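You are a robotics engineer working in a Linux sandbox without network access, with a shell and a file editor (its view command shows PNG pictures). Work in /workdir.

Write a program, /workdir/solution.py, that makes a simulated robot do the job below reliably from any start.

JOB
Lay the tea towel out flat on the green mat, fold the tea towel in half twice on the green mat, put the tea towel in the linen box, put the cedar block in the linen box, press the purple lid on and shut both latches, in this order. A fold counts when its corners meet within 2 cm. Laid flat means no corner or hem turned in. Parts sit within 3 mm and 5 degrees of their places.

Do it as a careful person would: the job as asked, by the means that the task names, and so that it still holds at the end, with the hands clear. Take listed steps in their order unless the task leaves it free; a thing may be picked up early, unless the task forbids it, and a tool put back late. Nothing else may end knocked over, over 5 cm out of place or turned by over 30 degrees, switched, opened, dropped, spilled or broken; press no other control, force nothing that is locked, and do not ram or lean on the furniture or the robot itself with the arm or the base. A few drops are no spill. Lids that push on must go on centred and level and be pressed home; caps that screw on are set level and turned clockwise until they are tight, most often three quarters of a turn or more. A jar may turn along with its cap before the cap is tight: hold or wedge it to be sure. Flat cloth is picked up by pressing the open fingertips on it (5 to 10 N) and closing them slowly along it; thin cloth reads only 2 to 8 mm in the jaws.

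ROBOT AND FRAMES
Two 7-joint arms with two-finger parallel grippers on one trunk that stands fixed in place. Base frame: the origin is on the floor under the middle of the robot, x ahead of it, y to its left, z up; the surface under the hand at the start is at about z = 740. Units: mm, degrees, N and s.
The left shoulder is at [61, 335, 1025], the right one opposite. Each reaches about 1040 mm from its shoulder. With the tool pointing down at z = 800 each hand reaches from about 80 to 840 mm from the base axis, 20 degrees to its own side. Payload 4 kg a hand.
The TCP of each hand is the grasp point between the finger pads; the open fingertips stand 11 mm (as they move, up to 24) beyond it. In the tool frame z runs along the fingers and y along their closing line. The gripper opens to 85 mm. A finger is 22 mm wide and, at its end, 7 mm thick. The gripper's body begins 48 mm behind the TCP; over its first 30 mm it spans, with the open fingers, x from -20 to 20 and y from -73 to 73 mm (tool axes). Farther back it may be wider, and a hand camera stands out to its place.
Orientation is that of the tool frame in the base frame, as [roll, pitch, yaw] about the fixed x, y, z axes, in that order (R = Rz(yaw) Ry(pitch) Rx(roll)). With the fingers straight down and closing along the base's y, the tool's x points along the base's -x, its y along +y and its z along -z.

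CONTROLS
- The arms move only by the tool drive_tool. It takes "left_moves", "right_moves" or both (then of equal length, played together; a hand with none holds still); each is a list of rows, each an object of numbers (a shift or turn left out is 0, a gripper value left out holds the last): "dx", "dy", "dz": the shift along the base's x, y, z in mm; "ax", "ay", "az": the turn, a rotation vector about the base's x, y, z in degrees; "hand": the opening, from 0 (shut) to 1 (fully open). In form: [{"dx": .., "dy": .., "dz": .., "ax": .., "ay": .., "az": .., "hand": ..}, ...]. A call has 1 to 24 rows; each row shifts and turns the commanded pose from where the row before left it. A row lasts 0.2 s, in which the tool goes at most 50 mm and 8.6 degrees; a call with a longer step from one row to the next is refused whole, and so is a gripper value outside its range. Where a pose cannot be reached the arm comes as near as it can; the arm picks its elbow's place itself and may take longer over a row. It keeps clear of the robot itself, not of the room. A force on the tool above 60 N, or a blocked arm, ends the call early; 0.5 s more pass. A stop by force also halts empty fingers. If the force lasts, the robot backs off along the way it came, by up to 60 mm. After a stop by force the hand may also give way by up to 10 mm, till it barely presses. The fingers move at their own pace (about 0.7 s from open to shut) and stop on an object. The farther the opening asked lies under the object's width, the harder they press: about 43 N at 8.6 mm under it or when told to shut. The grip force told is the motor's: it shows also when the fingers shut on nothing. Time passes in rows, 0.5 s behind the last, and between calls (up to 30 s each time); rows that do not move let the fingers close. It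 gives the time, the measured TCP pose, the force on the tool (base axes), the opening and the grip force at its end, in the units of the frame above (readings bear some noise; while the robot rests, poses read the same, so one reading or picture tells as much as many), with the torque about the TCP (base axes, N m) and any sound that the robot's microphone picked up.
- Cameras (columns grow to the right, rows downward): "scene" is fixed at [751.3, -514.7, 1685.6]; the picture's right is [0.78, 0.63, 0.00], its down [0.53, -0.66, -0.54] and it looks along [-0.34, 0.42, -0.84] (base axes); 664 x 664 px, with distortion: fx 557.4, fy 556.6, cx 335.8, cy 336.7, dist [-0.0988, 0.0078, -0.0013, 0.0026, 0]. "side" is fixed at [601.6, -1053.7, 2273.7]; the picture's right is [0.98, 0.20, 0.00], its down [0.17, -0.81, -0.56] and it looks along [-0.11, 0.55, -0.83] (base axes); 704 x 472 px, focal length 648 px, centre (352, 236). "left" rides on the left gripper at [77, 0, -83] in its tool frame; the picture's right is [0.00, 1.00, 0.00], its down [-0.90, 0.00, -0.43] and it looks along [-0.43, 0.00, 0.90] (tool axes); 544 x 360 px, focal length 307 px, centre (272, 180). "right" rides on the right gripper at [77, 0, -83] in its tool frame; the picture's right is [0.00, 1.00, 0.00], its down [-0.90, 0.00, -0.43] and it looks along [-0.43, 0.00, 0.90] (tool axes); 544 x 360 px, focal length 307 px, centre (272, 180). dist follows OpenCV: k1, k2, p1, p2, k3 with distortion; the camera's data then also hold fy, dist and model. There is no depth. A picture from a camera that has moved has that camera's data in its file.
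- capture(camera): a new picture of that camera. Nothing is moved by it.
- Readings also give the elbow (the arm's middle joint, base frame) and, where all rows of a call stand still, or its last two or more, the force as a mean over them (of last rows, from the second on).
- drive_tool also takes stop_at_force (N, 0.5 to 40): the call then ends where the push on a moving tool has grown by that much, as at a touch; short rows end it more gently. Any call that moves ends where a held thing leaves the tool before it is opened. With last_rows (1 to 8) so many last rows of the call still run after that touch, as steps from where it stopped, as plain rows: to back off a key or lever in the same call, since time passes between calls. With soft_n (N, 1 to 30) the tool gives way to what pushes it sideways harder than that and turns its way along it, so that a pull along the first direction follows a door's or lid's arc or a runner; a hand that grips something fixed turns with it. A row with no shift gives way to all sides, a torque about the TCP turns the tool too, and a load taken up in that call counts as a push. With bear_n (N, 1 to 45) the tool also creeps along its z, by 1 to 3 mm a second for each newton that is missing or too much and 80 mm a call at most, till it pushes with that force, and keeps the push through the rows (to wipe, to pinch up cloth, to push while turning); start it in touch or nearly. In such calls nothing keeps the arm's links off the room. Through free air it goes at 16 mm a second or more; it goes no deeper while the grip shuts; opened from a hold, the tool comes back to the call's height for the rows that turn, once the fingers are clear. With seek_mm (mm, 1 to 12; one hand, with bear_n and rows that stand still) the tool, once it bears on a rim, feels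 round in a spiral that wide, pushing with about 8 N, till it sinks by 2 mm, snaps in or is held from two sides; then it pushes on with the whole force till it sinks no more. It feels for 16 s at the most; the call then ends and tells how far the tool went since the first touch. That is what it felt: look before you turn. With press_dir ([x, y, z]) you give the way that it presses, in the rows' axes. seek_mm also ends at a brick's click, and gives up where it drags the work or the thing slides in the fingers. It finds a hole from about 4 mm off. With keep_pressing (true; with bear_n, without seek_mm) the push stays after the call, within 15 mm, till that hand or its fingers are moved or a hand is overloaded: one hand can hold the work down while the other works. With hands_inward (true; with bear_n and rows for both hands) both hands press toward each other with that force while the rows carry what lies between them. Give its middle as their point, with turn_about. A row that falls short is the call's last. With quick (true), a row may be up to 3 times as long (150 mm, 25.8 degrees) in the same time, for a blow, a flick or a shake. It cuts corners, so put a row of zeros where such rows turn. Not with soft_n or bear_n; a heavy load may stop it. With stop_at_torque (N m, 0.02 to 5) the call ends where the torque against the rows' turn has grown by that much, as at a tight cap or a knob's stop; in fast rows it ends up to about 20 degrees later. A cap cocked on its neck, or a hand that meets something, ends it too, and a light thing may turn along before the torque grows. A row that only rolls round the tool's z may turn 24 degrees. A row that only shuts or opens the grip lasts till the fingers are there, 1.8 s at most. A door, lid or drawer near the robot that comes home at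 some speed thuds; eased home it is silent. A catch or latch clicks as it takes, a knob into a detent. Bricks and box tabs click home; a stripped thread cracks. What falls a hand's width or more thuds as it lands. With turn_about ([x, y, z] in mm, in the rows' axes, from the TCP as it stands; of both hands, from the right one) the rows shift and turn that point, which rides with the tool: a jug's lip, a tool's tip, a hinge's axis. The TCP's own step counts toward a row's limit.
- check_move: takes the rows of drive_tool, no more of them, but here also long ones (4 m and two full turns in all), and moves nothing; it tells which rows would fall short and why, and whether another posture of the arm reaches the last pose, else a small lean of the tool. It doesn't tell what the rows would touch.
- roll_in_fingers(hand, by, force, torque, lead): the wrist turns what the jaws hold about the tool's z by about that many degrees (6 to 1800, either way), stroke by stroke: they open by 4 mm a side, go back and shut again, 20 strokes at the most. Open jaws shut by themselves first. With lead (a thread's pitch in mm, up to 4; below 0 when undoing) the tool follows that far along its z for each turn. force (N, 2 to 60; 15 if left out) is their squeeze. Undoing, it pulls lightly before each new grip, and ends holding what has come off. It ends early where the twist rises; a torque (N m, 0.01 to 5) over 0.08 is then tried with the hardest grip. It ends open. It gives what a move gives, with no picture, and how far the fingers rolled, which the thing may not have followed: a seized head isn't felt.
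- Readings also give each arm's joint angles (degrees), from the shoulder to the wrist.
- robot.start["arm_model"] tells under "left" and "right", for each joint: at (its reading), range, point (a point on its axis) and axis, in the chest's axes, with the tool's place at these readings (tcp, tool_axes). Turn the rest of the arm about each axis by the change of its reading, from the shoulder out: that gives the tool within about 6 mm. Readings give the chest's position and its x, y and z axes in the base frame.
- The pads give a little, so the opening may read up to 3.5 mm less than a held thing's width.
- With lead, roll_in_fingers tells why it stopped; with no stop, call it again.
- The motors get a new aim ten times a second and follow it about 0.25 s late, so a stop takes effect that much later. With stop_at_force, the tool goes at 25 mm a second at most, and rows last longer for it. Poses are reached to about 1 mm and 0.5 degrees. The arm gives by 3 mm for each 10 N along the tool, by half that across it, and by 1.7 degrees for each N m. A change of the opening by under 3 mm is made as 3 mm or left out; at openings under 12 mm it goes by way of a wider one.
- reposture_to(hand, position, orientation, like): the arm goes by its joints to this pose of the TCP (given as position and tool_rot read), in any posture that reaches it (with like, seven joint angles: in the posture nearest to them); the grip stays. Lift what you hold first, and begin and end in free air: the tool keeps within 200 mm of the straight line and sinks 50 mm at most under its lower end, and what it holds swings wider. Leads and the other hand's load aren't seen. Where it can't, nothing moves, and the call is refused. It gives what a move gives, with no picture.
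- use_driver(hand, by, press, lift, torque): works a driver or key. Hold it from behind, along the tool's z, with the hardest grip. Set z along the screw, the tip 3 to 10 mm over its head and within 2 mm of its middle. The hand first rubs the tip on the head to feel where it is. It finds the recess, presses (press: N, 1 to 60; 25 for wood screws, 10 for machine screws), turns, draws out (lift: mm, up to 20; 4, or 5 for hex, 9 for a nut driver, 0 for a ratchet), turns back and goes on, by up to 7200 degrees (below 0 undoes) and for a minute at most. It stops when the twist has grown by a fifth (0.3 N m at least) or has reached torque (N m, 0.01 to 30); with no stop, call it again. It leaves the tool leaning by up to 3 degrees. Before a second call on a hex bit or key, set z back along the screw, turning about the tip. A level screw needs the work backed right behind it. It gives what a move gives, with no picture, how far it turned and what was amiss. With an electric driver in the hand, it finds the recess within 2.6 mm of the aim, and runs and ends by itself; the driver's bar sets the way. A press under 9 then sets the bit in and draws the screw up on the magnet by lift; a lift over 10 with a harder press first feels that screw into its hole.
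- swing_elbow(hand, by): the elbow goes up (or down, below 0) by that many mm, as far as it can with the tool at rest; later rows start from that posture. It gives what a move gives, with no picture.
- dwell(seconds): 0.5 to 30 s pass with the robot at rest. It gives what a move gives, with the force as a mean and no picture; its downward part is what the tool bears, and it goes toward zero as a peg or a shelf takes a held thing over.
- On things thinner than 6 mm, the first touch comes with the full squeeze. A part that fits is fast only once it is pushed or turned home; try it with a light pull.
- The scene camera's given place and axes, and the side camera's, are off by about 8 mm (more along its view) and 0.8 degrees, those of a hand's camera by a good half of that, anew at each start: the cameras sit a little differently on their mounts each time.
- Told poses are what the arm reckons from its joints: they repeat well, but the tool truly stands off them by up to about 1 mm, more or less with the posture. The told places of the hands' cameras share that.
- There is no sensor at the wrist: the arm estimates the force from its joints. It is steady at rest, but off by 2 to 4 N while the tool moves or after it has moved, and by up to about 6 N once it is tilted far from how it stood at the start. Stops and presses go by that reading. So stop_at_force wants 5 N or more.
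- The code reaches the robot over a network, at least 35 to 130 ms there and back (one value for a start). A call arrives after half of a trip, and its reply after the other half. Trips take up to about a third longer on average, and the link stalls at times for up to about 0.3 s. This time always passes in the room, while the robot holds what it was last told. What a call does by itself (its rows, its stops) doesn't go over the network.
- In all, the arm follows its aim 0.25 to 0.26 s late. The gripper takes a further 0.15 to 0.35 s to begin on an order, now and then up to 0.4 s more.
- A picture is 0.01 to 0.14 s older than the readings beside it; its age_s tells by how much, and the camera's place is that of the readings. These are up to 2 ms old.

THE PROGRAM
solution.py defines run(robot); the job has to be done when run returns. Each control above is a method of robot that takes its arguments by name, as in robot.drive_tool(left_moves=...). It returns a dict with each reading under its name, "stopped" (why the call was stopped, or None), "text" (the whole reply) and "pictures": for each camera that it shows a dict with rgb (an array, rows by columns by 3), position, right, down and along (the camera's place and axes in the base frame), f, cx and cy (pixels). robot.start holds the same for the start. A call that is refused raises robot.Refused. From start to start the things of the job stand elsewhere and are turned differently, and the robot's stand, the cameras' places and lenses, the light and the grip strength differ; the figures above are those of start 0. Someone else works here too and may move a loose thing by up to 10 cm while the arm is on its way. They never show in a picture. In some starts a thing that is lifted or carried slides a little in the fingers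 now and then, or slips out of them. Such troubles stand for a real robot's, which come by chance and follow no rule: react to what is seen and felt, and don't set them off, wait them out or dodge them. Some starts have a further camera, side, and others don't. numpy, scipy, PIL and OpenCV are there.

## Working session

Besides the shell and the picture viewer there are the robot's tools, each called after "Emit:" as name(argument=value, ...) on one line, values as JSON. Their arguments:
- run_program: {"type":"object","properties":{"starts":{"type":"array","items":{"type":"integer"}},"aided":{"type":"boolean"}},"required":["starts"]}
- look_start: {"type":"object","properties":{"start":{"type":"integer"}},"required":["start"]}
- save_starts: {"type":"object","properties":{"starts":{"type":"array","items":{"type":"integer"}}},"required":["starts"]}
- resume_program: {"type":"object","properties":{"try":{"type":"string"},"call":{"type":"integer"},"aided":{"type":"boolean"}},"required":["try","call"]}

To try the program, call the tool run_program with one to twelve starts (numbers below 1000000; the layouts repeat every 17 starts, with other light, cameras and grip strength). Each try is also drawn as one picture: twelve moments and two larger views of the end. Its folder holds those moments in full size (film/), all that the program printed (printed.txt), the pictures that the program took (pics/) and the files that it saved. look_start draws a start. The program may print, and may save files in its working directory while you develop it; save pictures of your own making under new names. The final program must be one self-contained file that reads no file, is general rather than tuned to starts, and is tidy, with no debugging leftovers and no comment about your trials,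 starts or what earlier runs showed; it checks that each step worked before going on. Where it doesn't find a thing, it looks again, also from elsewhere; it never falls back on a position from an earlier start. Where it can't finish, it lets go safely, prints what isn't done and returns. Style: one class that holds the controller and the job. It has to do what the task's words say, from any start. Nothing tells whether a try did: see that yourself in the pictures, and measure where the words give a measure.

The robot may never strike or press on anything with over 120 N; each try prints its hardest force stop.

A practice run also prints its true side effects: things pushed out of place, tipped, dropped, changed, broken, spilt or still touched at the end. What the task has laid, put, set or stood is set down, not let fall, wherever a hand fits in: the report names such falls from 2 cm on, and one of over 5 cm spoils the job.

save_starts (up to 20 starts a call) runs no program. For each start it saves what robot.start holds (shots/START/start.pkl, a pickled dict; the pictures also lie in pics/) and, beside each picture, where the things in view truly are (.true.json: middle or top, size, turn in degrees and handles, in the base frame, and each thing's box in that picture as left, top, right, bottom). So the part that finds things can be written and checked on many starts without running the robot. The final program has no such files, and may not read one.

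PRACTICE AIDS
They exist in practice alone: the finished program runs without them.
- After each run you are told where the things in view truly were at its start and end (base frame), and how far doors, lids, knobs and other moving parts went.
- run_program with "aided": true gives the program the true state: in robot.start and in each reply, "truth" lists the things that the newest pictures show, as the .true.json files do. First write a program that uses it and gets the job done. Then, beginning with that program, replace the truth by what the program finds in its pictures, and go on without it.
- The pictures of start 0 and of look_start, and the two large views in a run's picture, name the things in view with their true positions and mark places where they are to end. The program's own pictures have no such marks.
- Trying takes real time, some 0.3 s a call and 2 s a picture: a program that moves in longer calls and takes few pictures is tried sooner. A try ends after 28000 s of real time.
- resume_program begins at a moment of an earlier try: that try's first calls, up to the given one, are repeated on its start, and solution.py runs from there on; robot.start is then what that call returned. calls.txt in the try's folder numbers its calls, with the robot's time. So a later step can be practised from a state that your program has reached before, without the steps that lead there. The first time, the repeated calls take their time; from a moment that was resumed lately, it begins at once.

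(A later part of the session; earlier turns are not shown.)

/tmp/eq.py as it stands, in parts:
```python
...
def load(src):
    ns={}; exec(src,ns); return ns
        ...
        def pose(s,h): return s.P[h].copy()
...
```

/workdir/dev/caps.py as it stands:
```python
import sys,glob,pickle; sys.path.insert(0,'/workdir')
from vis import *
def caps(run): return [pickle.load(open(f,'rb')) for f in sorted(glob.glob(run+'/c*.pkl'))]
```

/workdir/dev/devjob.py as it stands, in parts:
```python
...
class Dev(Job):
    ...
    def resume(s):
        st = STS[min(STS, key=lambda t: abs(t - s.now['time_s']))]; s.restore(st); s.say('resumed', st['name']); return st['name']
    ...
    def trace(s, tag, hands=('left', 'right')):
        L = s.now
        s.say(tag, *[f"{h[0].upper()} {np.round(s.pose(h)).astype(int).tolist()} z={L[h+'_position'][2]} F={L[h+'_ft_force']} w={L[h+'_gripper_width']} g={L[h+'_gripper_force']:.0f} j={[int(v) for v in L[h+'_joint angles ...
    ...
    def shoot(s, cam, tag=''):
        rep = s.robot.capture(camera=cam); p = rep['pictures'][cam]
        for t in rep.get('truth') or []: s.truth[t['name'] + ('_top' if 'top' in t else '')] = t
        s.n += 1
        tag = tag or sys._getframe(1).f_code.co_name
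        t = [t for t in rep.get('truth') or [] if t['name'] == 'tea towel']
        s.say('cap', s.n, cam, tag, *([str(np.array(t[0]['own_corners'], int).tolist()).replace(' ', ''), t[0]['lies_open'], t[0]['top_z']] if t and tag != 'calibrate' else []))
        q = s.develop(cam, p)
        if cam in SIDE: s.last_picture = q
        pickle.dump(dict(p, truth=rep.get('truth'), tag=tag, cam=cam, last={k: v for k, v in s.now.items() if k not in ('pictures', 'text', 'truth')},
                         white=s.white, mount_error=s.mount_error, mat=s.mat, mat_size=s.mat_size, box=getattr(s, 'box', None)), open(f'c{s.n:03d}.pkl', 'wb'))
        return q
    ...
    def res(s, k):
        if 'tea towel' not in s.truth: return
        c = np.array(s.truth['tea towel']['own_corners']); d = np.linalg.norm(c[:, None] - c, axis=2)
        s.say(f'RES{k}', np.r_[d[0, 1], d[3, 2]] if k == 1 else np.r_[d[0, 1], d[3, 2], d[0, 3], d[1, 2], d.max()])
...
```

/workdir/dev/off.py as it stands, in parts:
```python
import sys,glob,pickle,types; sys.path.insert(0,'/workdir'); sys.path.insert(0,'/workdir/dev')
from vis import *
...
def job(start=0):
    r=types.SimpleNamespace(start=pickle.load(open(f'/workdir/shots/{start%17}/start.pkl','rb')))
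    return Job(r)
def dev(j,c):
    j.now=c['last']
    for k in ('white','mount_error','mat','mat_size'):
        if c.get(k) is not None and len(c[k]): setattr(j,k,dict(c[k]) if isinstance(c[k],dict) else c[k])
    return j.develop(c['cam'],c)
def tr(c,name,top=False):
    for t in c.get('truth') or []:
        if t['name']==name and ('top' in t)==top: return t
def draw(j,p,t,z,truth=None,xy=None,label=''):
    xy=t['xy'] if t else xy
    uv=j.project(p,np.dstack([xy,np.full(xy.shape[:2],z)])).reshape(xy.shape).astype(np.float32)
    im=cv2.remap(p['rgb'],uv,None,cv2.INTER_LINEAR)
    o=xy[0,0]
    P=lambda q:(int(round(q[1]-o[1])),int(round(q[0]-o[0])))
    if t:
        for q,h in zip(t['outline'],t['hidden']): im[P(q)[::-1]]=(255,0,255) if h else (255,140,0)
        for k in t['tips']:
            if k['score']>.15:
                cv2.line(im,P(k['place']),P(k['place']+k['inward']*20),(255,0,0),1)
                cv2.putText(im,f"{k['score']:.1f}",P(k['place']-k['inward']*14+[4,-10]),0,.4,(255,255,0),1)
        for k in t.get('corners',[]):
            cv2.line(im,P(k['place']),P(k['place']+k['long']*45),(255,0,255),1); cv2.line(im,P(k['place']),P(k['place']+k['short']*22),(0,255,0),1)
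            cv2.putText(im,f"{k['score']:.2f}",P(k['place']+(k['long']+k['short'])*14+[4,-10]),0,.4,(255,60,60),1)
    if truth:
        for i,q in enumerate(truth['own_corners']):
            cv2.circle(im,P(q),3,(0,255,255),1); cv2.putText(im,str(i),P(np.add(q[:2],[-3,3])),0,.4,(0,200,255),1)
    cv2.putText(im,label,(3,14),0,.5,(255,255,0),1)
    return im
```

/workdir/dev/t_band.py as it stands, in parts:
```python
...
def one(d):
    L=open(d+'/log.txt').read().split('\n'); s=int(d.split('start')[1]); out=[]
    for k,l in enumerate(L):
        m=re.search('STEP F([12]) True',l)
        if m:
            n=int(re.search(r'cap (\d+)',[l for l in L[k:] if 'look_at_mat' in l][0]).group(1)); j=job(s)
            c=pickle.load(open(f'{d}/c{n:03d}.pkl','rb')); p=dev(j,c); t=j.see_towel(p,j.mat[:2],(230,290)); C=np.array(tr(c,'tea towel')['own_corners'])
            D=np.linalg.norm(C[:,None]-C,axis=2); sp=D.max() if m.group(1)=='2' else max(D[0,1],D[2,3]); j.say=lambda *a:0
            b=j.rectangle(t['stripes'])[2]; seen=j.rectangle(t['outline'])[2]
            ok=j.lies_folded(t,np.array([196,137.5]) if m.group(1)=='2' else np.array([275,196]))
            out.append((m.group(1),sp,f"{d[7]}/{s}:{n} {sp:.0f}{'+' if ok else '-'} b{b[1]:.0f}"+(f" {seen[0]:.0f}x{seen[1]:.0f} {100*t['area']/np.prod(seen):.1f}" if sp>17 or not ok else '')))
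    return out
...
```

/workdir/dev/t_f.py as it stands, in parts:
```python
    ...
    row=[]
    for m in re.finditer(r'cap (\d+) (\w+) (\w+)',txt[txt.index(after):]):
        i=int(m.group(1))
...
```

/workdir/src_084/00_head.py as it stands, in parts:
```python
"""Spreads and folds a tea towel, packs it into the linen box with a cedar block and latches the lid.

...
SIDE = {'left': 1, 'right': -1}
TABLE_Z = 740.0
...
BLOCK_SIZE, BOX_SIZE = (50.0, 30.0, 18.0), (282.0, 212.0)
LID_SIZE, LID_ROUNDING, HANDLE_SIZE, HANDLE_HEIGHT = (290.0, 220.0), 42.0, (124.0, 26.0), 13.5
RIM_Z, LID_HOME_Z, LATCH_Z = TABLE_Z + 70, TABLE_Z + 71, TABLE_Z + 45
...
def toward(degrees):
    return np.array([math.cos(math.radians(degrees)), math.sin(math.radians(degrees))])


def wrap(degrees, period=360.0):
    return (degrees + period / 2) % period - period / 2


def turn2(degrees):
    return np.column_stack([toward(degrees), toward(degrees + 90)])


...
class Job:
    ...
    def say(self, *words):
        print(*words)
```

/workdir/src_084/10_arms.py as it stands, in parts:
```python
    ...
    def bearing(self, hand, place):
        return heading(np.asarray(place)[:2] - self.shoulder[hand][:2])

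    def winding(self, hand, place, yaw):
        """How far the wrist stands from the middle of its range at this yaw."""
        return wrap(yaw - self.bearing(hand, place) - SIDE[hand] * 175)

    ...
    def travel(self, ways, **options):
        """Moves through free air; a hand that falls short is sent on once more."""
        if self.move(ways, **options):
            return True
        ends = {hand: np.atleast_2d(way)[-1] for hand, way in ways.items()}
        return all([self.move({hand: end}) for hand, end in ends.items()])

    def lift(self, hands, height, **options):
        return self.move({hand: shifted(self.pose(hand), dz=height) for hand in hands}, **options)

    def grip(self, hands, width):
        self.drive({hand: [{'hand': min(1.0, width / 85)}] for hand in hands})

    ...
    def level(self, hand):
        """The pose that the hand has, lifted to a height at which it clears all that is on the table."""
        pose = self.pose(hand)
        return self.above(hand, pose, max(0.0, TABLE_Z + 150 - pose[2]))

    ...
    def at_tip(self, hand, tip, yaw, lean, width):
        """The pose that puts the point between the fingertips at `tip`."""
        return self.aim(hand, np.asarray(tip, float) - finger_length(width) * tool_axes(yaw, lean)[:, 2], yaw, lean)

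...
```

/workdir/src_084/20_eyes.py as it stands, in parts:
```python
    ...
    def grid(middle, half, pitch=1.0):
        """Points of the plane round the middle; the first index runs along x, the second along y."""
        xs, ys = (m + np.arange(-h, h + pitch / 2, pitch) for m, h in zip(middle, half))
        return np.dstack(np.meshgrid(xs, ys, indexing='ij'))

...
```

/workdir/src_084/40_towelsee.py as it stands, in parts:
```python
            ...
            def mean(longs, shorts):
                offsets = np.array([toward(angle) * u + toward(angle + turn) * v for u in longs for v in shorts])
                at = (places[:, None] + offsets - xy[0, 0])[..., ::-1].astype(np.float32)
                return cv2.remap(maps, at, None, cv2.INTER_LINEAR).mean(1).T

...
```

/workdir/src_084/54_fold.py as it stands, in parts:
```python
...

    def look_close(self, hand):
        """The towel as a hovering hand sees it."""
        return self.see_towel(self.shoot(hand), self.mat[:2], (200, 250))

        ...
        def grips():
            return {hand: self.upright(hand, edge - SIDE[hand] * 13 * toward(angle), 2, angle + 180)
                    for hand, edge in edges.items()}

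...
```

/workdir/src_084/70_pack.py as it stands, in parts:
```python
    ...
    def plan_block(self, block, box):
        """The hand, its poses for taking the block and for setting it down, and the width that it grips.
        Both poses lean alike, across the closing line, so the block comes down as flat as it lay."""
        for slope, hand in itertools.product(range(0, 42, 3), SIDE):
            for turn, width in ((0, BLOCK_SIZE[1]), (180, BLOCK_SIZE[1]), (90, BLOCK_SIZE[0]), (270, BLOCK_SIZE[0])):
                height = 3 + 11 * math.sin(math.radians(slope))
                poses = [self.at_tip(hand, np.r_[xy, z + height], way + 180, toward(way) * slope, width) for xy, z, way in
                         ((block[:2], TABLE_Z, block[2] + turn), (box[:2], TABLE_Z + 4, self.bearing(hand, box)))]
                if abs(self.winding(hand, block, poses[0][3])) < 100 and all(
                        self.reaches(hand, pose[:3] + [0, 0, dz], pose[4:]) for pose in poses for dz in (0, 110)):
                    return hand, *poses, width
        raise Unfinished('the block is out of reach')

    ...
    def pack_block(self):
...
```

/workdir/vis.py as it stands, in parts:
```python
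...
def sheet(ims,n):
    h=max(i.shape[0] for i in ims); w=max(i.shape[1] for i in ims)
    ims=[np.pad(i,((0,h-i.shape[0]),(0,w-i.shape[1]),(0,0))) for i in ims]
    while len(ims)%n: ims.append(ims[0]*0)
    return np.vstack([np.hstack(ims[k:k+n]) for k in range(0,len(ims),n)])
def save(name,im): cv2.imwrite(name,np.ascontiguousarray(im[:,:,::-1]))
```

```bash
cd /workdir && cat dev/off.py; cat > /tmp/cl.py <<'E'
import sys,re; sys.path.insert(0,'/workdir/dev')
from off import *
import json
ims=[]; recs=[]
for d in sorted(glob.glob('runs/083_start*')+glob.glob('runs/077_start*')+glob.glob('runs/072_start*')):
    L=open(d+'/log.txt').read().split('\n'); s=int(d.split('start')[1]); j=job(s)
    for i,l in enumerate(L):
        if 'RES2' in l:
            D=json.loads(l.split('RES2')[1])[-1]
            nx=[m for m in (re.search(r'cap (\d+) (\w+) (\w+)',x) for x in L[i:i+25]) if m]
            cl=[int(m[1]) for m in nx if m[3]=='look_close' and m[2]=='left']
            r3=[json.loads(x.split('RES3')[1])[-1] for x in L[i:i+70] if 'RES3' in x]
            if not cl or any('spread' in x or 'frame' in x or 'limp' in x for x in L[i:i+8]): continue
            c=pickle.load(open(f'{d}/c{cl[0]:03d}.pkl','rb')); p=dev(j,c); T=tr(c,'tea towel')
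            if not T or T['lies_open']>.4: continue
            k=np.array(T['own_corners']); mid=k[:,:2].mean(0)+[35,-25]
            xy=j.grid(mid,(55,50),0.5); im=draw(j,p,None,750,None,xy).copy()
            for q in k:
                u=((q[:2]-xy[0,0])/0.5)[::-1].astype(int); cv2.circle(im,tuple(map(int,u)),2,(255,0,0),-1)
            im=np.clip(im*(220/max(1,np.percentile(im,92))),0,255).astype(np.uint8)
            cv2.putText(im,f"{s} {D:.0f} {r3[0] if r3 else 0:.0f}",(3,214),0,.55,(255,0,255),2); ims.append(im); recs.append((d,cl[0],D,r3[:1]))
json.dump(recs,open('/tmp/recs.json','w'))
ims+=[ims[0]*0]*(-len(ims)%8)
save('v/a.png',sheet(ims,8)); print(len(recs))
E
python3 /tmp/cl.py
```

```text
import sys,glob,pickle,types; sys.path.insert(0,'/workdir'); sys.path.insert(0,'/workdir/dev')
from vis import *
from caps import caps
src=''.join(open(f).read() for f in sorted(glob.glob('/workdir/src/*.py')))
ns={}; exec(compile(src,'sol','exec'),ns); globals().update({k:v for k,v in ns.items() if not k.startswith('__')})
def job(start=0):
    r=types.SimpleNamespace(start=pickle.load(open(f'/workdir/shots/{start%17}/start.pkl','rb')))
    return Job(r)
def dev(j,c):
    j.now=c['last']
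    for k in ('white','mount_error','mat','mat_size'):
        if c.get(k) is not None and len(c[k]): setattr(j,k,dict(c[k]) if isinstance(c[k],dict) else c[k])
    return j.develop(c['cam'],c)
def tr(c,name,top=False):
    for t in c.get('truth') or []:
        if t['name']==name and ('top' in t)==top: return t
def draw(j,p,t,z,truth=None,xy=None,label=''):
    xy=t['xy'] if t else xy
    uv=j.project(p,np.dstack([xy,np.full(xy.shape[:2],z)])).reshape(xy.shape).astype(np.float32)
    im=cv2.remap(p['rgb'],uv,None,cv2.INTER_LINEAR)
    o=xy[0,0]
    P=lambda q:(int(round(q[1]-o[1])),int(round(q[0]-o[0])))
    if t:
        for q,h in zip(t['outline'],t['hidden']): im[P(q)[::-1]]=(255,0,255) if h else (255,140,0)
        for k in t['tips']:
            if k['score']>.15:
                cv2.line(im,P(k['place']),P(k['place']+k['inward']*20),(255,0,0),1)
                cv2.putText(im,f"{k['score']:.1f}",P(k['place']-k['inward']*14+[4,-10]),0,.4,(255,255,0),1)
        for k in t.get('corners',[]):
            cv2.line(im,P(k['place']),P(k['place']+k['long']*45),(255,0,255),1); cv2.line(im,P(k['place']),P(k['place']+k['short']*22),(0,255,0),1)
            cv2.putText(im,f"{k['score']:.2f}",P(k['place']+(k['long']+k['short'])*14+[4,-10]),0,.4,(255,60,60),1)
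    if truth:
        for i,q in enumerate(truth['own_corners']):
            cv2.circle(im,P(q),3,(0,255,255),1); cv2.putText(im,str(i),P(np.add(q[:2],[-3,3])),0,.4,(0,200,255),1)
    cv2.putText(im,label,(3,14),0,.5,(255,255,0),1)
    return im
35
```

View /workdir/v/a.png

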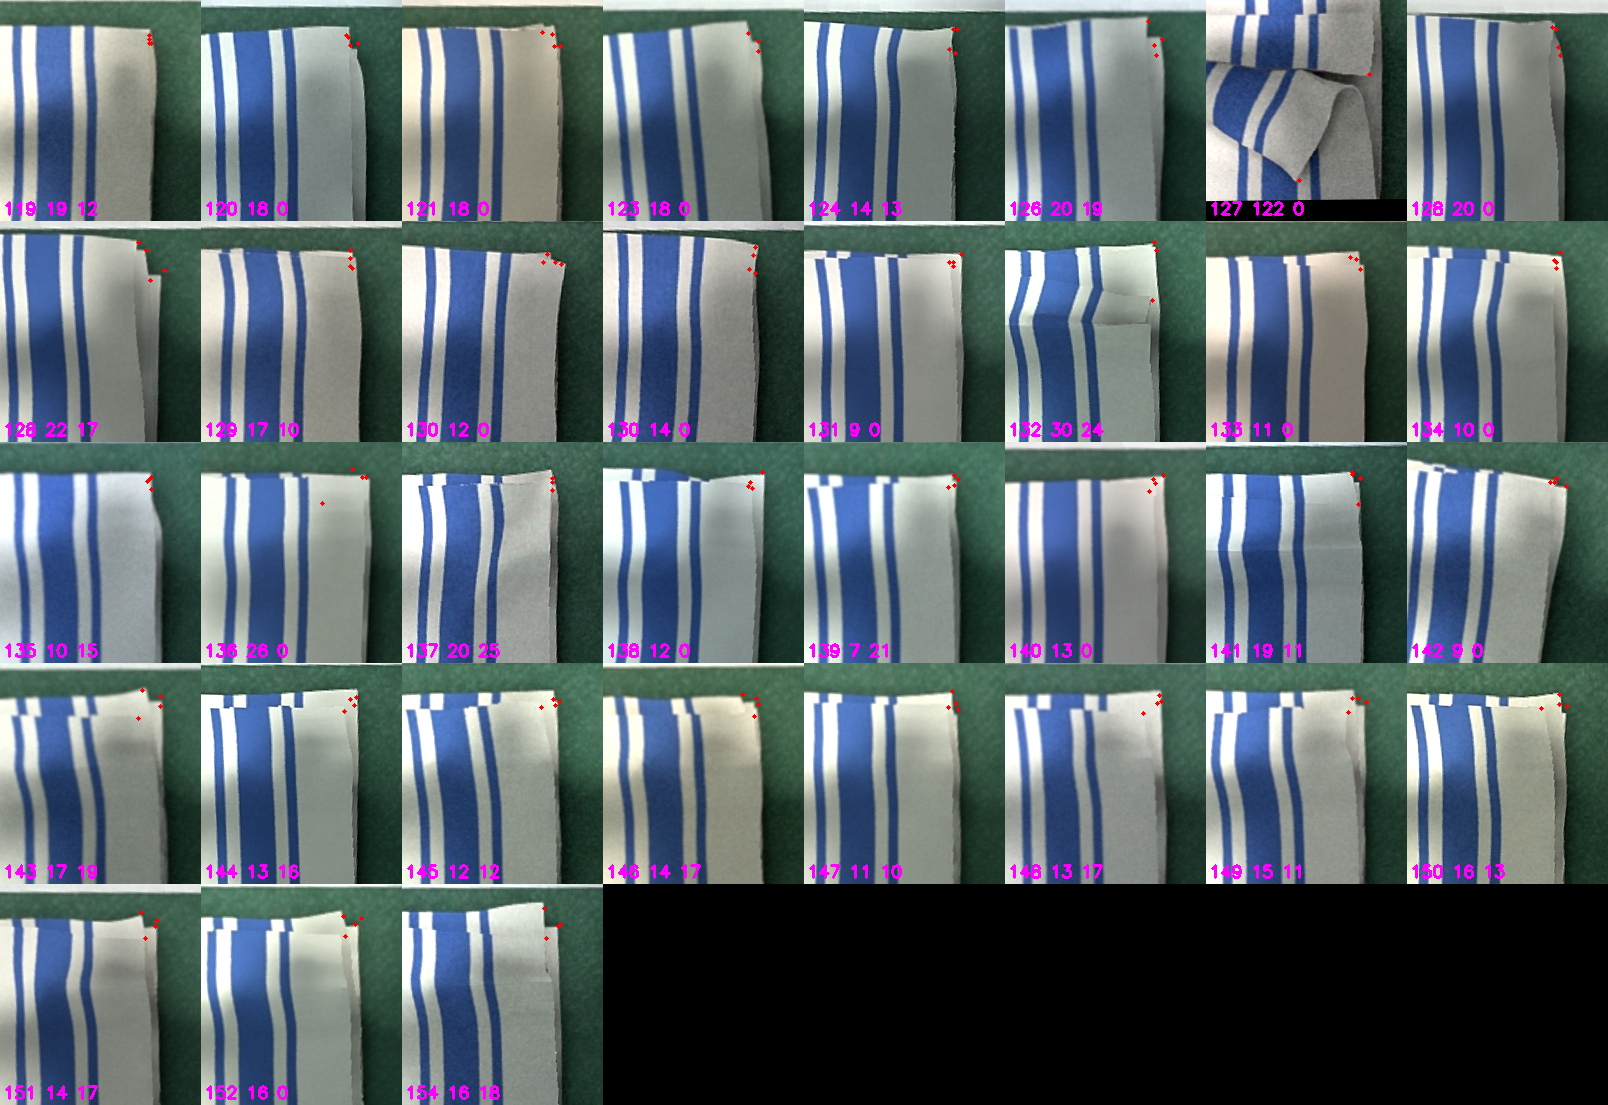

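```bash
cd /workdir && for r in 072_start119 077_start131 083_start143; do echo "=== $r"; grep -A22 "def flatten_hem" runs/$r/solution.py | sed -n 2,22p | grep -v "^$" | head -19; grep "course = \[(3" runs/$r/solution.py; done; for r in 073 074 075 076; do echo == $r; grep -E "RES|cap " runs/${r}_start120/log.txt | cut -c1-150 | tail -8; done; cat dev/e73.py; grep -E "STEP|RES|cap 3[01] " runs/083_start143/log.txt | head; grep -E "STEP|RES" runs/083_start154/log.txt | head;  grep -E "STEP|RES" runs/083_start144/log.txt | head
```

```text
=== 072_start119
        course = [(35, 0, 76), (0, 0, 80), (-55, 0, 60), (-85, 0, 28), (-95, 0, 12)]
=== 077_start131
        """Lets go of a hem of two layers that has been turned over. The rear finger stays put, then rolls the hem
        open as it rises. The front finger pats it down, and both arch it a little, which takes out its curl."""
        holds = {hand: (self.fingertips(hand), self.pose(hand)) for hand in SIDE}
        def through(*steps):
            return {hand: [self.at_tip(hand, np.r_[tip + outward * on, MAT_Z + z], pose[3], pose[4:], 48) for on, z in steps]
                    for hand, (tip, pose) in holds.items()}
        self.grip(SIDE, 16)
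        self.drive({hand: [{'dx': float(outward[0] * on), 'dy': float(outward[1] * on), 'dz': -0.7, 'hand': width / 85}
                           for on, width in ((0, 26), (5, 38), (6, 48), (5, 48))] for hand in SIDE})
        self.move(through((30, 14), (46, 32), (46, 38)), step=8)
        self.peek('sprung')
        self.move(through((-29, 38), (-29, 20)), step=25)
        self.move(through((-7, 15), (11, 6)), step=7)
        self.press(SIDE, 5, 2)
        self.peek('pat')
        self.drive({hand: [{'hand': 38 / 85}, {'hand': 30 / 85, 'dz': 1.0}, {'dz': 1.0}] for hand in SIDE})
        self.travel({hand: self.above(hand, self.pose(hand), 110) for hand in SIDE}, opening=48, step=30)
        self.peek('after', 'left')
        course = [(35, 0, 76), (0, 0, 80), (-55, 2, 60), (-83, 3, 28), (-92, 3, 12)]
=== 083_start143
        """Lets go of a hem of two layers that has been turned over. The rear finger stays put, then rolls the hem
        open as it rises. The front finger pats it down, and both arch it a little, which takes out its curl."""
        holds = {hand: (self.fingertips(hand), self.pose(hand)) for hand in SIDE}
        def through(*steps):
            return {hand: [self.at_tip(hand, np.r_[tip + outward * on, MAT_Z + z], pose[3], pose[4:], 48) for on, z in steps]
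                    for hand, (tip, pose) in holds.items()}
        self.grip(SIDE, 16)
        self.drive({hand: [{'dx': float(outward[0] * on), 'dy': float(outward[1] * on), 'dz': -0.7, 'hand': width / 85}
                           for on, width in ((0, 26), (5, 38), (6, 48), (5, 48))] for hand in SIDE})
        self.move(through((30, 14), (46, 32), (46, 38)), step=8)
        self.peek('sprung')
        self.move(through((-29, 38), (-29, 20)), step=25)
        self.move(through((-7, 15), (11, 6)), step=7)
        self.press(SIDE, 5, 2)
        self.drive({hand: [{'hand': 38 / 85}, {'hand': 30 / 85, 'dz': 1.0}, {'dz': 1.0}] for hand in SIDE})
        self.travel({hand: self.above(hand, self.pose(hand), 110) for hand in SIDE}, opening=48, step=30)
    def fingertips(self, hand):
        """The x and y of the shut fingertips."""
        course = [(35, 0, 76), (0, 0, 80), (-55, 0, 60), (-83, -1, 28), (-92, -1, 12)]
== 073
[234s 16r] cap 1 scene end [[305,70,745],[307,71,744],[346,61,758],[344,64,792]] 0.2 792.0
[242s 36r] cap 2 scene open [[305,71,746],[307,71,744],[355,60,750],[346,64,777]] 0.2 777.0
[244s 42r] cap 3 scene risen [[305,72,745],[307,71,744],[315,59,766],[296,66,744]] 0.3 766.0
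[244s 42r] cap 4 left risen [[305,72,745],[307,71,744],[315,59,766],[296,66,744]] 0.3 766.0
[247s 48r] cap 5 scene pat [[305,72,745],[307,71,744],[303,61,750],[295,66,744]] 0.3 763.0
[248s 51r] cap 6 scene after [[305,72,745],[307,71,744],[310,60,763],[296,66,744]] 0.3 763.0
[248s 51r] RES2 [2.4, 24.4, 10.9, 22.2, 24.4]
[248s 52r] cap 7 left after [[305,72,745],[307,71,744],[310,60,763],[296,66,744]] 0.3 763.0
== 074
[242s 41r] cap 2 scene open [[305,70,745],[307,72,744],[358,64,750],[302,70,752]] 0.3 774.0
[244s 47r] cap 3 scene risen [[305,70,745],[307,72,744],[332,63,768],[302,70,752]] 0.3 775.0
[244s 47r] cap 4 left risen [[305,70,745],[307,72,744],[331,63,768],[302,70,752]] 0.3 776.0
[247s 56r] cap 5 scene pat [[305,72,744],[307,72,743],[302,66,746],[300,70,744]] 0.3 759.0
[248s 61r] cap 6 scene pressed [[305,72,744],[307,72,743],[302,66,745],[300,70,744]] 0.3 759.0
[249s 66r] cap 7 scene after [[305,72,745],[307,72,744],[307,66,762],[301,71,746]] 0.3 762.0
[249s 66r] RES2 [2.2, 17.8, 4.2, 19.0, 19.0]
[249s 67r] cap 8 left after [[305,72,745],[307,72,744],[307,66,762],[301,71,746]] 0.3 762.0
== 075
[234s 18r] cap 1 scene end [[305,70,745],[307,71,744],[350,64,758],[348,67,792]] 0.2 792.0
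[239s 37r] cap 2 scene risen [[305,72,745],[307,71,744],[321,64,766],[301,71,745]] 0.3 766.0
[244s 49r] cap 3 scene pat [[305,72,745],[307,71,744],[305,65,747],[300,70,745]] 0.3 759.0
[245s 56r] cap 4 scene arched [[305,72,745],[307,71,744],[312,66,747],[300,70,746]] 0.3 760.0
[245s 57r] cap 5 left arched [[305,72,745],[307,71,744],[312,66,747],[300,70,746]] 0.3 760.0
[247s 62r] cap 6 scene after [[305,72,745],[307,71,744],[308,66,757],[300,70,745]] 0.3 759.0
[247s 62r] RES2 [2.4, 15.0, 5.4, 14.0, 15.0]
[247s 63r] cap 7 left after [[305,72,745],[307,71,744],[308,66,757],[300,70,745]] 0.3 759.0
== 076
[234s 19r] cap 1 scene end [[305,70,745],[307,71,744],[350,64,758],[348,67,792]] 0.2 792.0
[239s 37r] cap 2 scene risen [[305,72,745],[307,71,744],[321,63,765],[301,70,745]] 0.3 766.0
[244s 49r] cap 3 scene pat [[305,72,745],[307,71,744],[306,65,747],[300,70,745]] 0.3 759.0
[246s 59r] cap 4 scene arched [[306,72,745],[307,71,744],[317,64,747],[300,70,746]] 0.2 762.0
[248s 65r] cap 5 scene after [[305,72,745],[307,71,744],[314,67,752],[301,70,745]] 0.3 761.0
[248s 65r] RES2 [2.4, 15.1, 4.5, 11.4, 15.1]
[251s 69r] cap 6 left look_at_mat [[305,72,745],[307,71,744],[314,67,752],[301,70,745]] 0.3 761.0
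def run(robot):
    s = Dev(robot); s.resume()
    try:
        tips = {h: s.fingertips(h) for h in SIDE}
        angle = heading(tips['left'] - tips['right']) - 90; angle = s.mat[2]
        origin = np.r_[(tips['left'] + tips['right']) / 2 - toward(angle) * 66, angle]
        yaws = {h: s.pose(h)[3] for h in SIDE}; line = (0, s.span())
        s.follow(s.stations(yaws, line, [(35, 0, 76), (0, 0, 80), (-55, 2, 60), (-82, 3, 28), (-91, 3, 12)], origin), 14)
        s.trace('end'); s.peek('end')
        out = -toward(angle); tips = {h: s.fingertips(h) for h in SIDE}
        def rear(on, z, w):
            return {h: s.at_tip(h, np.r_[tips[h] + out * (on + w / 2), MAT_Z + z], s.pose(h)[3], s.pose(h)[4:], w) for h in SIDE}
        def go(path, step, w):
            ps = [rear(on, z, w) for on, z in path]
            s.move({h: [p[h] for p in ps] for h in SIDE}, step=step)
        s.grip(SIDE, 16)
        steps = [(0, 26), (5, 38), (6, 48), (5, 48)]
        s.drive({h: [{'dx': float(out[0] * on), 'dy': float(out[1] * on), 'dz': -0.7, 'hand': w / 85} for on, w in steps] for h in SIDE})
        go([(6, 14), (22, 32), (22, 38)], 8, 48); s.peek('risen')
        go([(2 - 55, 38), (2 - 55, 20)], 25, 48)
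        go([(24 - 55, 15), (42 - 55, 6)], 7, 48); s.press(SIDE, 5, 2); s.trace('pressed'); s.peek('pat')
        s.drive({h: [{'hand': 38 / 85}, {'hand': 28 / 85, 'dz': 1.0}, {'dz': 1.0}] for h in SIDE}); s.peek('arched')
        s.lift(SIDE, 60, step=25); s.peek('after'); s.res(2); s.places['box'] = box = s.mat + [35, -348, 0]; t = s.look_at_mat(); s.say(s.lies_folded(t, TOWEL_SIZE / 2))
    except Exception:
        import traceback; s.say(traceback.format_exc()[-400:])
RISE = [(6, 14), (20, 30)]
PAT = [(8, 30), (8, 18), (26, 14), (44, 6), (46, 3)]
[26s 79r] STEP done find the mat a
[205s 1132r] STEP FLAT
[237s 1248r] STEP F1 True
[241s 1254r] RES1 [5.2, 9.4]
[270s 1412r] cap 30 scene sprung [[250,59,745],[254,60,744],[263,41,762],[247,50,753]] 0.3 763.0
[278s 1468r] STEP F2 True
[282s 1475r] cap 31 left look_at_mat [[249,60,745],[254,60,744],[260,49,752],[246,51,751]] 0.3 761.0
[282s 1475r] RES2 [5.1, 14.2, 11.2, 14.9, 17.1]
[328s 1788r] STEP IN True
[336s 1806r] RES3 [6.3, 19.3, 4.9, 17.5, 19.3]
[26s 84r] STEP done find the mat a
[195s 1067r] STEP FLAT
[231s 1190r] STEP F1 True
[234s 1195r] RES1 [2.4, 4.6]
[268s 1353r] STEP F2 True
[271s 1363r] RES2 [1.7, 16.2, 15.1, 9.8, 16.2]
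[312s 1653r] STEP IN True
[320s 1673r] RES3 [5.5, 17.9, 10.7, 9.5, 17.9]
[320s 1673r] STEP done lay the tea to
[356s 1779r] STEP done put the cedar 
[38s 100r] STEP done find the mat a
[182s 932r] STEP FLAT
[213s 1033r] STEP F1 True
[216s 1041r] RES1 [3.3, 2.8]
[251s 1194r] STEP F2 True
[258s 1204r] RES2 [3.7, 9.4, 11.4, 11.6, 12.7]
[301s 1487r] STEP IN True
[307s 1504r] RES3 [4.1, 16.4, 5.1, 14.0, 16.4]
[307s 1504r] STEP done lay the tea to
[338s 1605r] STEP done put the cedar 
```

```bash
cd /workdir; for d in runs/083_start* runs/077_start*; do echo "$d $(grep -E 'covered|RES3|OVER|LAYER|STEP IN|CHECK stripes' $d/log.txt | sed 's/\[[0-9]*s [0-9]*r\] //' | tail -9 | tr '\n' ';' | cut -c1-330)"; done; grep -l "CHECK stripes" runs/*/log.txt | while read f; do n=$(grep -A3 "CHECK stripes" $f | grep -c RES3); m=$(grep -c "CHECK stripes" $f); [ $n != $m ] && echo $f $n $m; done; grep -n "capture" runs/083_start143/calls.txt | sed -n 38,42p; grep -E "cap (39|40|41|42|43|44) " runs/083_start143/log.txt;  grep -E "block" runs/083_start14[3-7]/log.txt | grep " z=" | cut -c1-200
```

```text
runs/083_start143 covered left 0 3;covered right 0 15;OVER 3.0;OVER 3.0;covered left 0 3;covered right 372 27;STEP IN True;CHECK stripes 3371 3274 [141.9, 39.8];RES3 [6.3, 19.3, 4.9, 17.5, 19.3];
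runs/083_start144 covered left 0 4;covered right 0 23;OVER 2.0;OVER 2.0;covered left 0 3;covered right 165 39;STEP IN True;CHECK stripes 2853 2853 [142.5, 38.6];RES3 [4.1, 16.4, 5.1, 14.0, 16.4];
runs/083_start145 covered left 0 2;covered right 0 22;OVER 0.0;OVER 0.0;covered left 0 5;covered right 361 28;STEP IN True;CHECK stripes 3365 3350 [147.0, 40.0];RES3 [10.3, 6.1, 3.7, 7.5, 12.1];
runs/083_start146 covered left 0 0;covered right 0 22;OVER 1.0;OVER 1.0;covered left 0 1;covered right 155 75;STEP IN True;CHECK stripes 2659 2659 [135.0, 39.7];RES3 [10.0, 12.3, 4.4, 17.3, 17.3];
runs/083_start147 covered left 0 0;covered right 0 26;OVER 2.0;OVER 2.0;covered left 0 4;covered right 73 88;STEP IN True;CHECK stripes 2574 2553 [138.5, 38.8];RES3 [4.6, 5.8, 7.0, 10.2, 10.2];
runs/083_start148 covered left 0 2;covered right 0 18;OVER 0.0;OVER 0.0;covered left 0 6;covered right 201 22;STEP IN True;CHECK stripes 2823 2823 [143.0, 39.0];RES3 [10.2, 11.8, 3.0, 16.9, 16.9];
runs/083_start149 covered left 0 1;covered right 0 21;OVER -0.0;OVER -0.0;covered left 0 5;covered right 132 70;STEP IN True;CHECK stripes 3204 3204 [145.2, 40.1];RES3 [7.2, 11.4, 4.6, 9.1, 11.4];
runs/083_start150 covered left 0 0;covered right 0 24;OVER 1.0;OVER 1.0;covered left 0 1;covered right 0 43;STEP IN True;CHECK stripes 3042 3030 [140.2, 40.2];RES3 [13.0, 8.8, 4.2, 9.3, 13.0];
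runs/083_start151 covered left 0 0;covered right 0 22;OVER 1.1;OVER 1.1;covered left 0 7;covered right 306 53;STEP IN True;CHECK stripes 3166 3104 [138.8, 39.4];RES3 [8.5, 15.2, 2.4, 14.5, 17.4];
runs/083_start152 covered left 0 0;covered right 9 81;OVER -0.0;OVER -0.0;covered left 0 0;covered right 25 79;STEP IN False;
runs/083_start153 covered left 0 1;covered right 0 22;
runs/083_start154 covered left 0 0;covered right 0 36;OVER 6.0;OVER 6.0;covered left 0 9;covered right 142 22;STEP IN True;CHECK stripes 3465 3426 [141.8, 49.6];RES3 [5.5, 17.9, 10.7, 9.5, 17.9];
runs/077_start131 covered left 0 8;covered right 0 18;OVER 2.0;OVER 2.0;covered left 0 12;covered right 191 88;LAYER LEFT [8.0, 7.2];STEP IN False;
runs/077_start132 covered left 0 10;covered right 0 17;OVER -1.1;OVER -1.1;covered left 0 1;covered right 37 88;STEP IN True;CHECK stripes 3070 3070 [139.9, 40.9];RES3 [9.0, 17.1, 15.4, 21.1, 23.6];
runs/077_start133 covered left 0 1;covered right 0 28;OVER -0.0;OVER -0.0;covered left 575 59;covered right 18 87;LAYER LEFT [5.6, 6.8];STEP IN False;
runs/077_start134 covered left 0 16;covered right 0 16;OVER 2.0;OVER 2.0;covered left 453 33;covered right 153 65;LAYER LEFT [6.8, 1.9];STEP IN False;
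runs/077_start135 covered left 0 1;covered right 0 31;OVER -2.0;OVER -2.0;covered left 0 1;covered right 24 85;STEP IN True;CHECK stripes 3333 3277 [139.0, 40.1];RES3 [6.5, 3.2, 13.6, 12.8, 15.3];
runs/077_start136 covered left 0 5;covered right 0 22;OVER -2.0;OVER -2.0;covered left 0 10;covered right 159 88;LAYER LEFT [7.2, 7.2];STEP IN False;
runs/077_start137 covered left 0 2;covered right 0 18;OVER -0.0;OVER -0.0;covered left 0 3;covered right 44 88;STEP IN True;CHECK stripes 2795 2795 [139.9, 40.1];RES3 [2.2, 17.1, 15.3, 25.3, 25.3];
runs/077_start138 covered left 0 7;covered right 0 15;OVER 0.1;OVER 0.1;covered left 0 7;covered right 46 83;LAYER LEFT [6.1, 7.1];STEP IN False;
runs/077_start139 covered left 0 3;covered right 0 19;OVER -1.9;OVER -1.9;covered left 0 2;covered right 80 88;STEP IN True;CHECK stripes 3056 3056 [141.3, 44.2];RES3 [13.6, 10.8, 5.4, 21.0, 21.0];
runs/077_start140 covered left 0 7;covered right 0 16;OVER 2.0;OVER 2.0;covered left 282 51;covered right 136 84;LAYER LEFT [6.4, 6.0];STEP IN False;
runs/077_start141 covered left 0 2;covered right 0 14;OVER -1.0;OVER -1.0;covered left 0 2;covered right 172 88;STEP IN True;CHECK stripes 3457 3457 [143.6, 42.7];RES3 [6.2, 10.1, 2.2, 6.4, 10.6];
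runs/077_start142 covered left 0 2;covered right 0 19;OVER 0.0;OVER 0.0;covered left 0 7;covered right 18 73;LAYER LEFT [6.8, 1.9];STEP IN False;
runs/059_start33/log.txt 0 1
158:158 321.9 s capture
163:163 334.3 s capture
165:165 336.3 s capture
167:167 337.5 s capture
169:169 343.0 s capture
[334s 1801r] cap 39 right look_at [[528,-294,746],[528,-300,744],[527,-304,761],[530,-290,748]] 0.3 761.0
[336s 1806r] cap 40 right look_at [[528,-294,746],[528,-300,744],[527,-304,761],[530,-290,748]] 0.3 761.0
[337s 1809r] cap 41 right look_at [[528,-294,746],[528,-300,744],[527,-304,761],[530,-290,748]] 0.3 761.0
[343s 1824r] cap 42 left look_at [[528,-294,746],[528,-300,744],[527,-304,761],[530,-290,748]] 0.3 761.0
[348s 1833r] cap 43 left take_block [[528,-294,746],[528,-300,744],[527,-304,761],[530,-290,748]] 0.3 761.0
[371s 1900r] cap 44 right look_at [[531,-292,746],[532,-298,744],[531,-302,762],[529,-290,747]] 0.3 762.0
runs/083_start143/log.txt:[353s 1844r] block L [570,334,793,262,3,18] z=792.9 F=[1.1,-0.3,1.9] w=30.1 g=40 j=[20,45,15,94,10,41,-98] 
runs/083_start144/log.txt:[321s 1541r] block L [834,232,791,204,19,8] z=790.9 F=[1.5,0.4,-2.2] w=49.9 g=42 j=[21,69,31,41,-20,55,-28] 
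runs/083_start145/log.txt:[341s 1738r] block L [691,326,793,137,13,-12] z=793.1 F=[2.5,-0.8,-2.4] w=30.1 g=27 j=[-21,54,-28,79,14,38,38] 
runs/083_start146/log.txt:[429s 2111r] block L [638,272,794,236,10,15] z=794.3 F=[-1.1,0.2,-1.1] w=30.0 g=26 j=[29,50,26,85,-5,41,-65] 
runs/083_start147/log.txt:[326s 1705r] block L [708,296,794,248,7,17] z=793.7 F=[1.0,1.1,-1.2] w=29.9 g=29 j=[25,60,31,64,-11,56,-71] 
```

```bash
cd /workdir && python3 - <<'E'
import re
p='src/70_pack.py'; s=open(p).read()
old=s[s.index('        """The hand, its poses for taking'):s.index("                if abs(self.winding(hand, block")]
new='''        """The hand, its poses for taking the block and for setting it down, and the width that it grips.
        Both poses lean alike, across the closing line, so the block comes down as flat as it lay. Its place is
        on the towel's corners, which it keeps from rising."""
        for slope, hand in itertools.product(range(0, 42, 3), SIDE):
            for turn, width in ((0, BLOCK_SIZE[1]), (180, BLOCK_SIZE[1]), (90, BLOCK_SIZE[0]), (270, BLOCK_SIZE[0])):
                height = 3 + 11 * math.sin(math.radians(slope))
                place = box[:2] + turn2(box[2]) @ (np.array(BLOCK_PLACE) - [width / 2, 0])
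                poses = [self.at_tip(hand, np.r_[xy, z + height], way + 180, toward(way) * slope, width) for xy, z, way in
                         ((block[:2], TABLE_Z, block[2] + turn), (place, TABLE_Z + 4, box[2] - 90))]
'''
s=s.replace(old,new); open(p,'w').write(s)
p='src/00_head.py'; s=open(p).read()
s=s.replace("LID_SIZE, LID_ROUNDING","BLOCK_PLACE = (85.0, 44.0)   # the middle of the block's far side, from the middle of the box\nLID_SIZE, LID_ROUNDING",1); open(p,'w').write(s)
E
cat > /tmp/pb.py <<'E'
import sys,re,json; sys.path.insert(0,'/workdir/dev')
from off import *
for s in range(17):
    j=job(s); T={}
    for f in glob.glob(f'shots/{s}/pics/*.true.json')+glob.glob(f'shots/{s}/*.true.json'):
        d=json.load(open(f)); d=d if isinstance(d,list) else d.get('things',d)
        for t in d:
            if 'centre' in t: T[t['name']]=t
    b=T['cedar block']; x=T['linen box']
    box=np.r_[x['centre'][:2],wrap(x['yaw'],180)]; blk=np.r_[b['centre'][:2],b['yaw']]
    h,take,put,w=j.plan_block(blk,box); print(s,box.round(),blk.round(),h,w,take.round(),put.round(),round(j.winding(h,put,put[3])))
E
python3 /tmp/pb.py; python3 dev/mkst.py 083_start143:41; cat > dev/e85.py <<'E'
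def run(robot):
    global BLOCK_PLACE
    s = Dev(robot); s.resume()
    try:
        BLOCK_PLACE = PLACE
        old = s.let_go
        def let_go(hand, width):
            s.trace('above', [hand])
            s.lift([hand], TABLE_Z + 20 - s.pose(hand)[2], step=5, stop_at_force=6); s.trace('down', [hand])
            s.grip([hand], width); s.trace('open', [hand]); s.shoot('scene'); s.shoot(hand)
            s.say('TRUTH', s.truth['linen box']['centre'], s.truth['linen box']['yaw'], s.truth['cedar block'])
            s.travel({hand: s.level(hand)})
        s.let_go = let_go
        s.places['box'] = s.mat + [35, -348, 0]
        s.shoot('scene'); s.res(3); s.say('TRUTH', s.truth['linen box']['centre'], s.truth['linen box']['yaw'])
        s.pack_block(); s.res(3)
        s.say('TRUTH', s.truth['linen box']['centre'], s.truth['linen box']['yaw'], s.truth['cedar block'])
    except Exception:
        import traceback; s.say(traceback.format_exc()[-500:])
PLACE = (85.0, 44.0)
E
sed -n 1,12p dev/devjob.py; grep -n "def find\b" -A24 src/60_things.py; ./mk.sh e85
```

```text
0 [ 425. -368.    0.] [ 664.  218. -156.] left 50.0 [661. 224. 766. 114.   7. -16.] [ 485. -318.  770.   90.    0.  -18.] -28
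1 [ 475. -318.    0.] [ 641.  254. -107.] left 50.0 [635. 256. 766. 163.  17.  -5.] [ 535. -268.  770.   90.    0.  -18.] -33
2 [ 475. -318.    0.] [697. 237. -26.] left 50.0 [694. 231. 766. 244.   8.  16.] [ 535. -268.  770.   90.    0.  -18.] -33
3 [ 425. -368.    0.] [ 678.  266. -152.] left 50.0 [675. 272. 766. 118.   8. -16.] [ 485. -318.  770.   90.    0.  -18.] -28
4 [ 425. -318.    0.] [720. 334. -77.] left 30.0 [719. 339. 768. 103.   3. -12.] [ 495. -269.  772.   90.    0.  -12.] -31
5 [ 525. -318.    0.] [746. 441. -73.] left 50.0 [737. 438. 766. 197.  26.   8.] [ 585. -265.  770.   90.    0.  -27.] -36
6 [ 425. -368.    0.] [782. 122. 177.] left 30.0 [774. 122. 769. 177.  21.  -1.] [ 495. -316.  773.   90.    0.  -21.] -29
7 [ 425. -368.    0.] [571. 340. -98.] left 50.0 [565. 341. 766. 172.  18.  -3.] [ 485. -318.  770.   90.    0.  -18.] -28
8 [ 475. -368.    0.] [841. 236. 114.] left 50.0 [832. 232. 766. 204.  25.  11.] [ 535. -315.  770.   90.    0.  -27.] -31
9 [ 425. -368.    0.] [697. 321. -44.] left 50.0 [693. 316. 766. 226.  13.  13.] [ 485. -318.  770.   90.    0.  -18.] -28
10 [ 425. -368.    0.] [642. 279.  56.] left 50.0 [637. 283. 766. 146.  15. -10.] [ 485. -318.  770.   90.    0.  -18.] -28
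11 [ 525. -318.    0.] [ 710.  303. -112.] left 30.0 [706. 293. 769. 248.  10.  25.] [ 595. -263.  773.   90.    0.  -27.] -37
12 [ 425. -318.    0.] [586. 323. -42.] left 30.0 [582. 326. 768. 138.   9.  -8.] [ 495. -269.  772.   90.    0.  -12.] -31
13 [ 425. -368.    0.] [726. 128. -56.] left 50.0 [721. 124. 766. 214.  15.  10.] [ 485. -318.  770.   90.    0.  -18.] -28
14 [ 525. -368.    0.] [682. 319. 175.] left 30.0 [668. 320. 768. 175.  36.  -3.] [ 595. -310.  772.   90.    0.  -36.] -35
15 [ 425. -368.    0.] [693. 212. -49.] left 50.0 [688. 208. 766. 221.  14.  12.] [ 485. -318.  770.   90.    0.  -18.] -28
16 [ 475. -318.    0.] [ 792.  166. -175.] left 30.0 [784. 165. 769. 185.  21.   2.] [ 545. -266.  773.   90.    0.  -21.] -34
083_start143:41 337.3 167 337.5 s capture

import time, pickle
class Dev(Job):
    def __init__(s, robot):
        s.logf = open('log.txt', 'w', buffering=1); s.t0 = time.time(); s.n = 0; s.truth = {}
        for t in robot.start.get('truth') or []: s.truth[t['name'] + ('_top' if 'top' in t else '')] = t
        if 'arm_model' not in robot.start:
            robot.start['arm_model'] = {h: {'point': [0, [61, 335 * k, 0]]} for h, k in SIDE.items()}
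        super().__init__(robot)
    def restore(s, st):
        s.white = {k: np.array(v) for k, v in st['white'].items()}; s.mount_error = {k: np.array(v) for k, v in st['mount_error'].items()}
        s.mat = np.array(st['mat']); s.mat_size = np.array(st['mat_size'])
125:    def find(self, name, see, height, yaw=None):
126-        """Finds a thing and measures its place with a hand's camera."""
127-        for guess in self.guesses(name, see):
128-            hand = self.nearer_hand(guess)
129-            picture = self.look_at(hand, guess, height, yaw and yaw * SIDE[hand])
130-            place = see(picture, guess)
131-            if place is None and (guess := see(picture)) is not None:
132-                place = see(self.look_at(hand, guess, height, yaw and yaw * SIDE[hand]), guess)
133-            if place is not None:
134-                self.places[name] = place
135-                return place
136-        raise Unfinished(f'the {name} was not found')
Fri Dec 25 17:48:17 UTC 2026
```

```bash
cd /workdir && python3 - <<'E'
p='src/70_pack.py'; s=open(p).read()
old=s[s.index('        """The hand, its poses for taking'):s.index("                if abs(self.winding(hand, block")]
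new='''        """The hand, its poses for taking the block and for setting it down, and the width that it grips.
        Both poses lean alike, across the closing line, so the block comes down as flat as it lay. It goes by the
        towel's corners and keeps them from rising, unless the hand leans so far that it would meet the rim there."""
        for slope, hand in itertools.product(range(0, 42, 3), SIDE):
            for turn, width in ((0, BLOCK_SIZE[1]), (180, BLOCK_SIZE[1]), (90, BLOCK_SIZE[0]), (270, BLOCK_SIZE[0])):
                height = 3 + 11 * math.sin(math.radians(slope))
                place, facing = box[:2] + turn2(box[2]) @ np.subtract(BLOCK_PLACE, [width / 2, 0]), box[2] - 90
                if slope > 27:
                    place, facing = box[:2], self.bearing(hand, box)
                poses = [self.at_tip(hand, np.r_[xy, z + height], way + 180, toward(way) * slope, width) for xy, z, way in
                         ((block[:2], TABLE_Z, block[2] + turn), (place, TABLE_Z + 4, facing))]
'''
s=s.replace(old,new); open(p,'w').write(s)
E
sed -i 's/BLOCK_PLACE = (85.0, 44.0)/BLOCK_PLACE = (85.0, 43.0)/' src/00_head.py; sed -i 's/^PLACE = .*/PLACE = (85.0, 43.0)/' dev/e85.py; python3 /tmp/pb.py | cut -c1-120 | sed -n '6p;9p;12p;15p'; ./mk.sh e85
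```

```text
5 [ 525. -318.    0.] [746. 441. -73.] left 50.0 [737. 438. 766. 197.  26.   8.] [ 585. -266.  770.   90.    0.  -27.] -
8 [ 475. -368.    0.] [841. 236. 114.] left 50.0 [832. 232. 766. 204.  25.  11.] [ 535. -316.  770.   90.    0.  -27.] -
11 [ 525. -318.    0.] [ 710.  303. -112.] left 50.0 [701. 307. 766. 158.  25. -10.] [ 585. -266.  770.   90.    0.  -27
14 [ 525. -368.    0.] [682. 319. 175.] left 30.0 [670. 320. 769. 175.  30.  -3.] [ 519. -358.  773.  123.   17.  -25.] 
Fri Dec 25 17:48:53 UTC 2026
```

Emit:
resume_program(try="083_start143", call=167, aided=true)

```text
start 143: the program ran to its end; ended at 376 s after 25 calls; force stops 0; side effects: none; picture: runs/085_start143/film.png
truly, at the start (base frame, mm): tea towel middle [682.0, -51.0, 761.0], its own corners [[666.0, 73.0, 742.0], [637.0, -73.0, 741.0], [721.0, -180.0, 741.0], [779.0, 17.0, 741.0]], 25% lying open; green mat top [390.0, -20.0, 743.0], turned -90.0 degrees; linen box top [425.0, -368.0, 744.0], turned -180.0 degrees; cedar block middle [571.0, 340.0, 749.0], turned -98.0 degrees; linen box lid middle [390.0, 338.0, 749.0], turned -180.0 degrees; linen box middle [425.0, -368.0, 775.0], turned -180.0 degrees; linen box right latch middle [262.0, -368.0, 784.0], turned to 118.0 degrees (shut 0.0, open 120.0); linen box left latch middle [589.0, -368.0, 784.0], turned to 118.0 degrees (shut 0.0, open 120.0); tennis ball middle [667.0, -262.0, 778.0], turned 104.0 degrees; ball dish middle [667.0, -262.0, 755.0], turned -76.0 degrees
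truly, at the end (base frame, mm): tea towel middle [435.0, -361.0, 747.0], its own corners [[523.0, -292.0, 746.0], [523.0, -298.0, 744.0], [525.0, -302.0, 756.0], [524.0, -287.0, 748.0]], 27% lying open; green mat top [390.0, -20.0, 743.0], turned -90.0 degrees; linen box top [425.0, -368.0, 744.0], turned -180.0 degrees; cedar block middle [485.0, -328.0, 757.0], turned -179.0 degrees; linen box lid middle [390.0, 338.0, 749.0], turned -180.0 degrees; linen box middle [425.0, -368.0, 775.0], turned -180.0 degrees; pawn middle [395.0, 727.0, 760.0], turned -83.0 degrees; die middle [452.0, 727.0, 751.0], turned -85.0 degrees; dice shaker middle [515.0, 727.0, 760.0], turned -87.0 degrees; linen box right latch middle [262.0, -368.0, 784.0], turned to 118.4 degrees (shut 0.0, open 120.0); linen box left latch middle [589.0, -368.0, 784.0], turned to 118.4 degrees (shut 0.0, open 120.0); counter tub middle [452.0, 783.0, 757.0], turned -92.0 degrees; pawn middle [395.0, 783.0, 760.0], turned -97.0 degrees; card pack middle [512.0, 815.0, 761.0], turned -94.0 degrees; counter tub middle [452.0, 839.0, 757.0], turned -93.0 degrees; wooden insert middle [635.0, 795.0, 759.0], turned -91.0 degrees
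truly, parts that move: linen box right latch turns from 0 (shut) to 120 (open) degrees: 118 at the start, 118 to 118.4 on the way, 118.4 at the end; linen box left latch turns from 0 (shut) to 120 (open) degrees: 118 at the start, 118 to 118.4 on the way, 118.4 at the end
```

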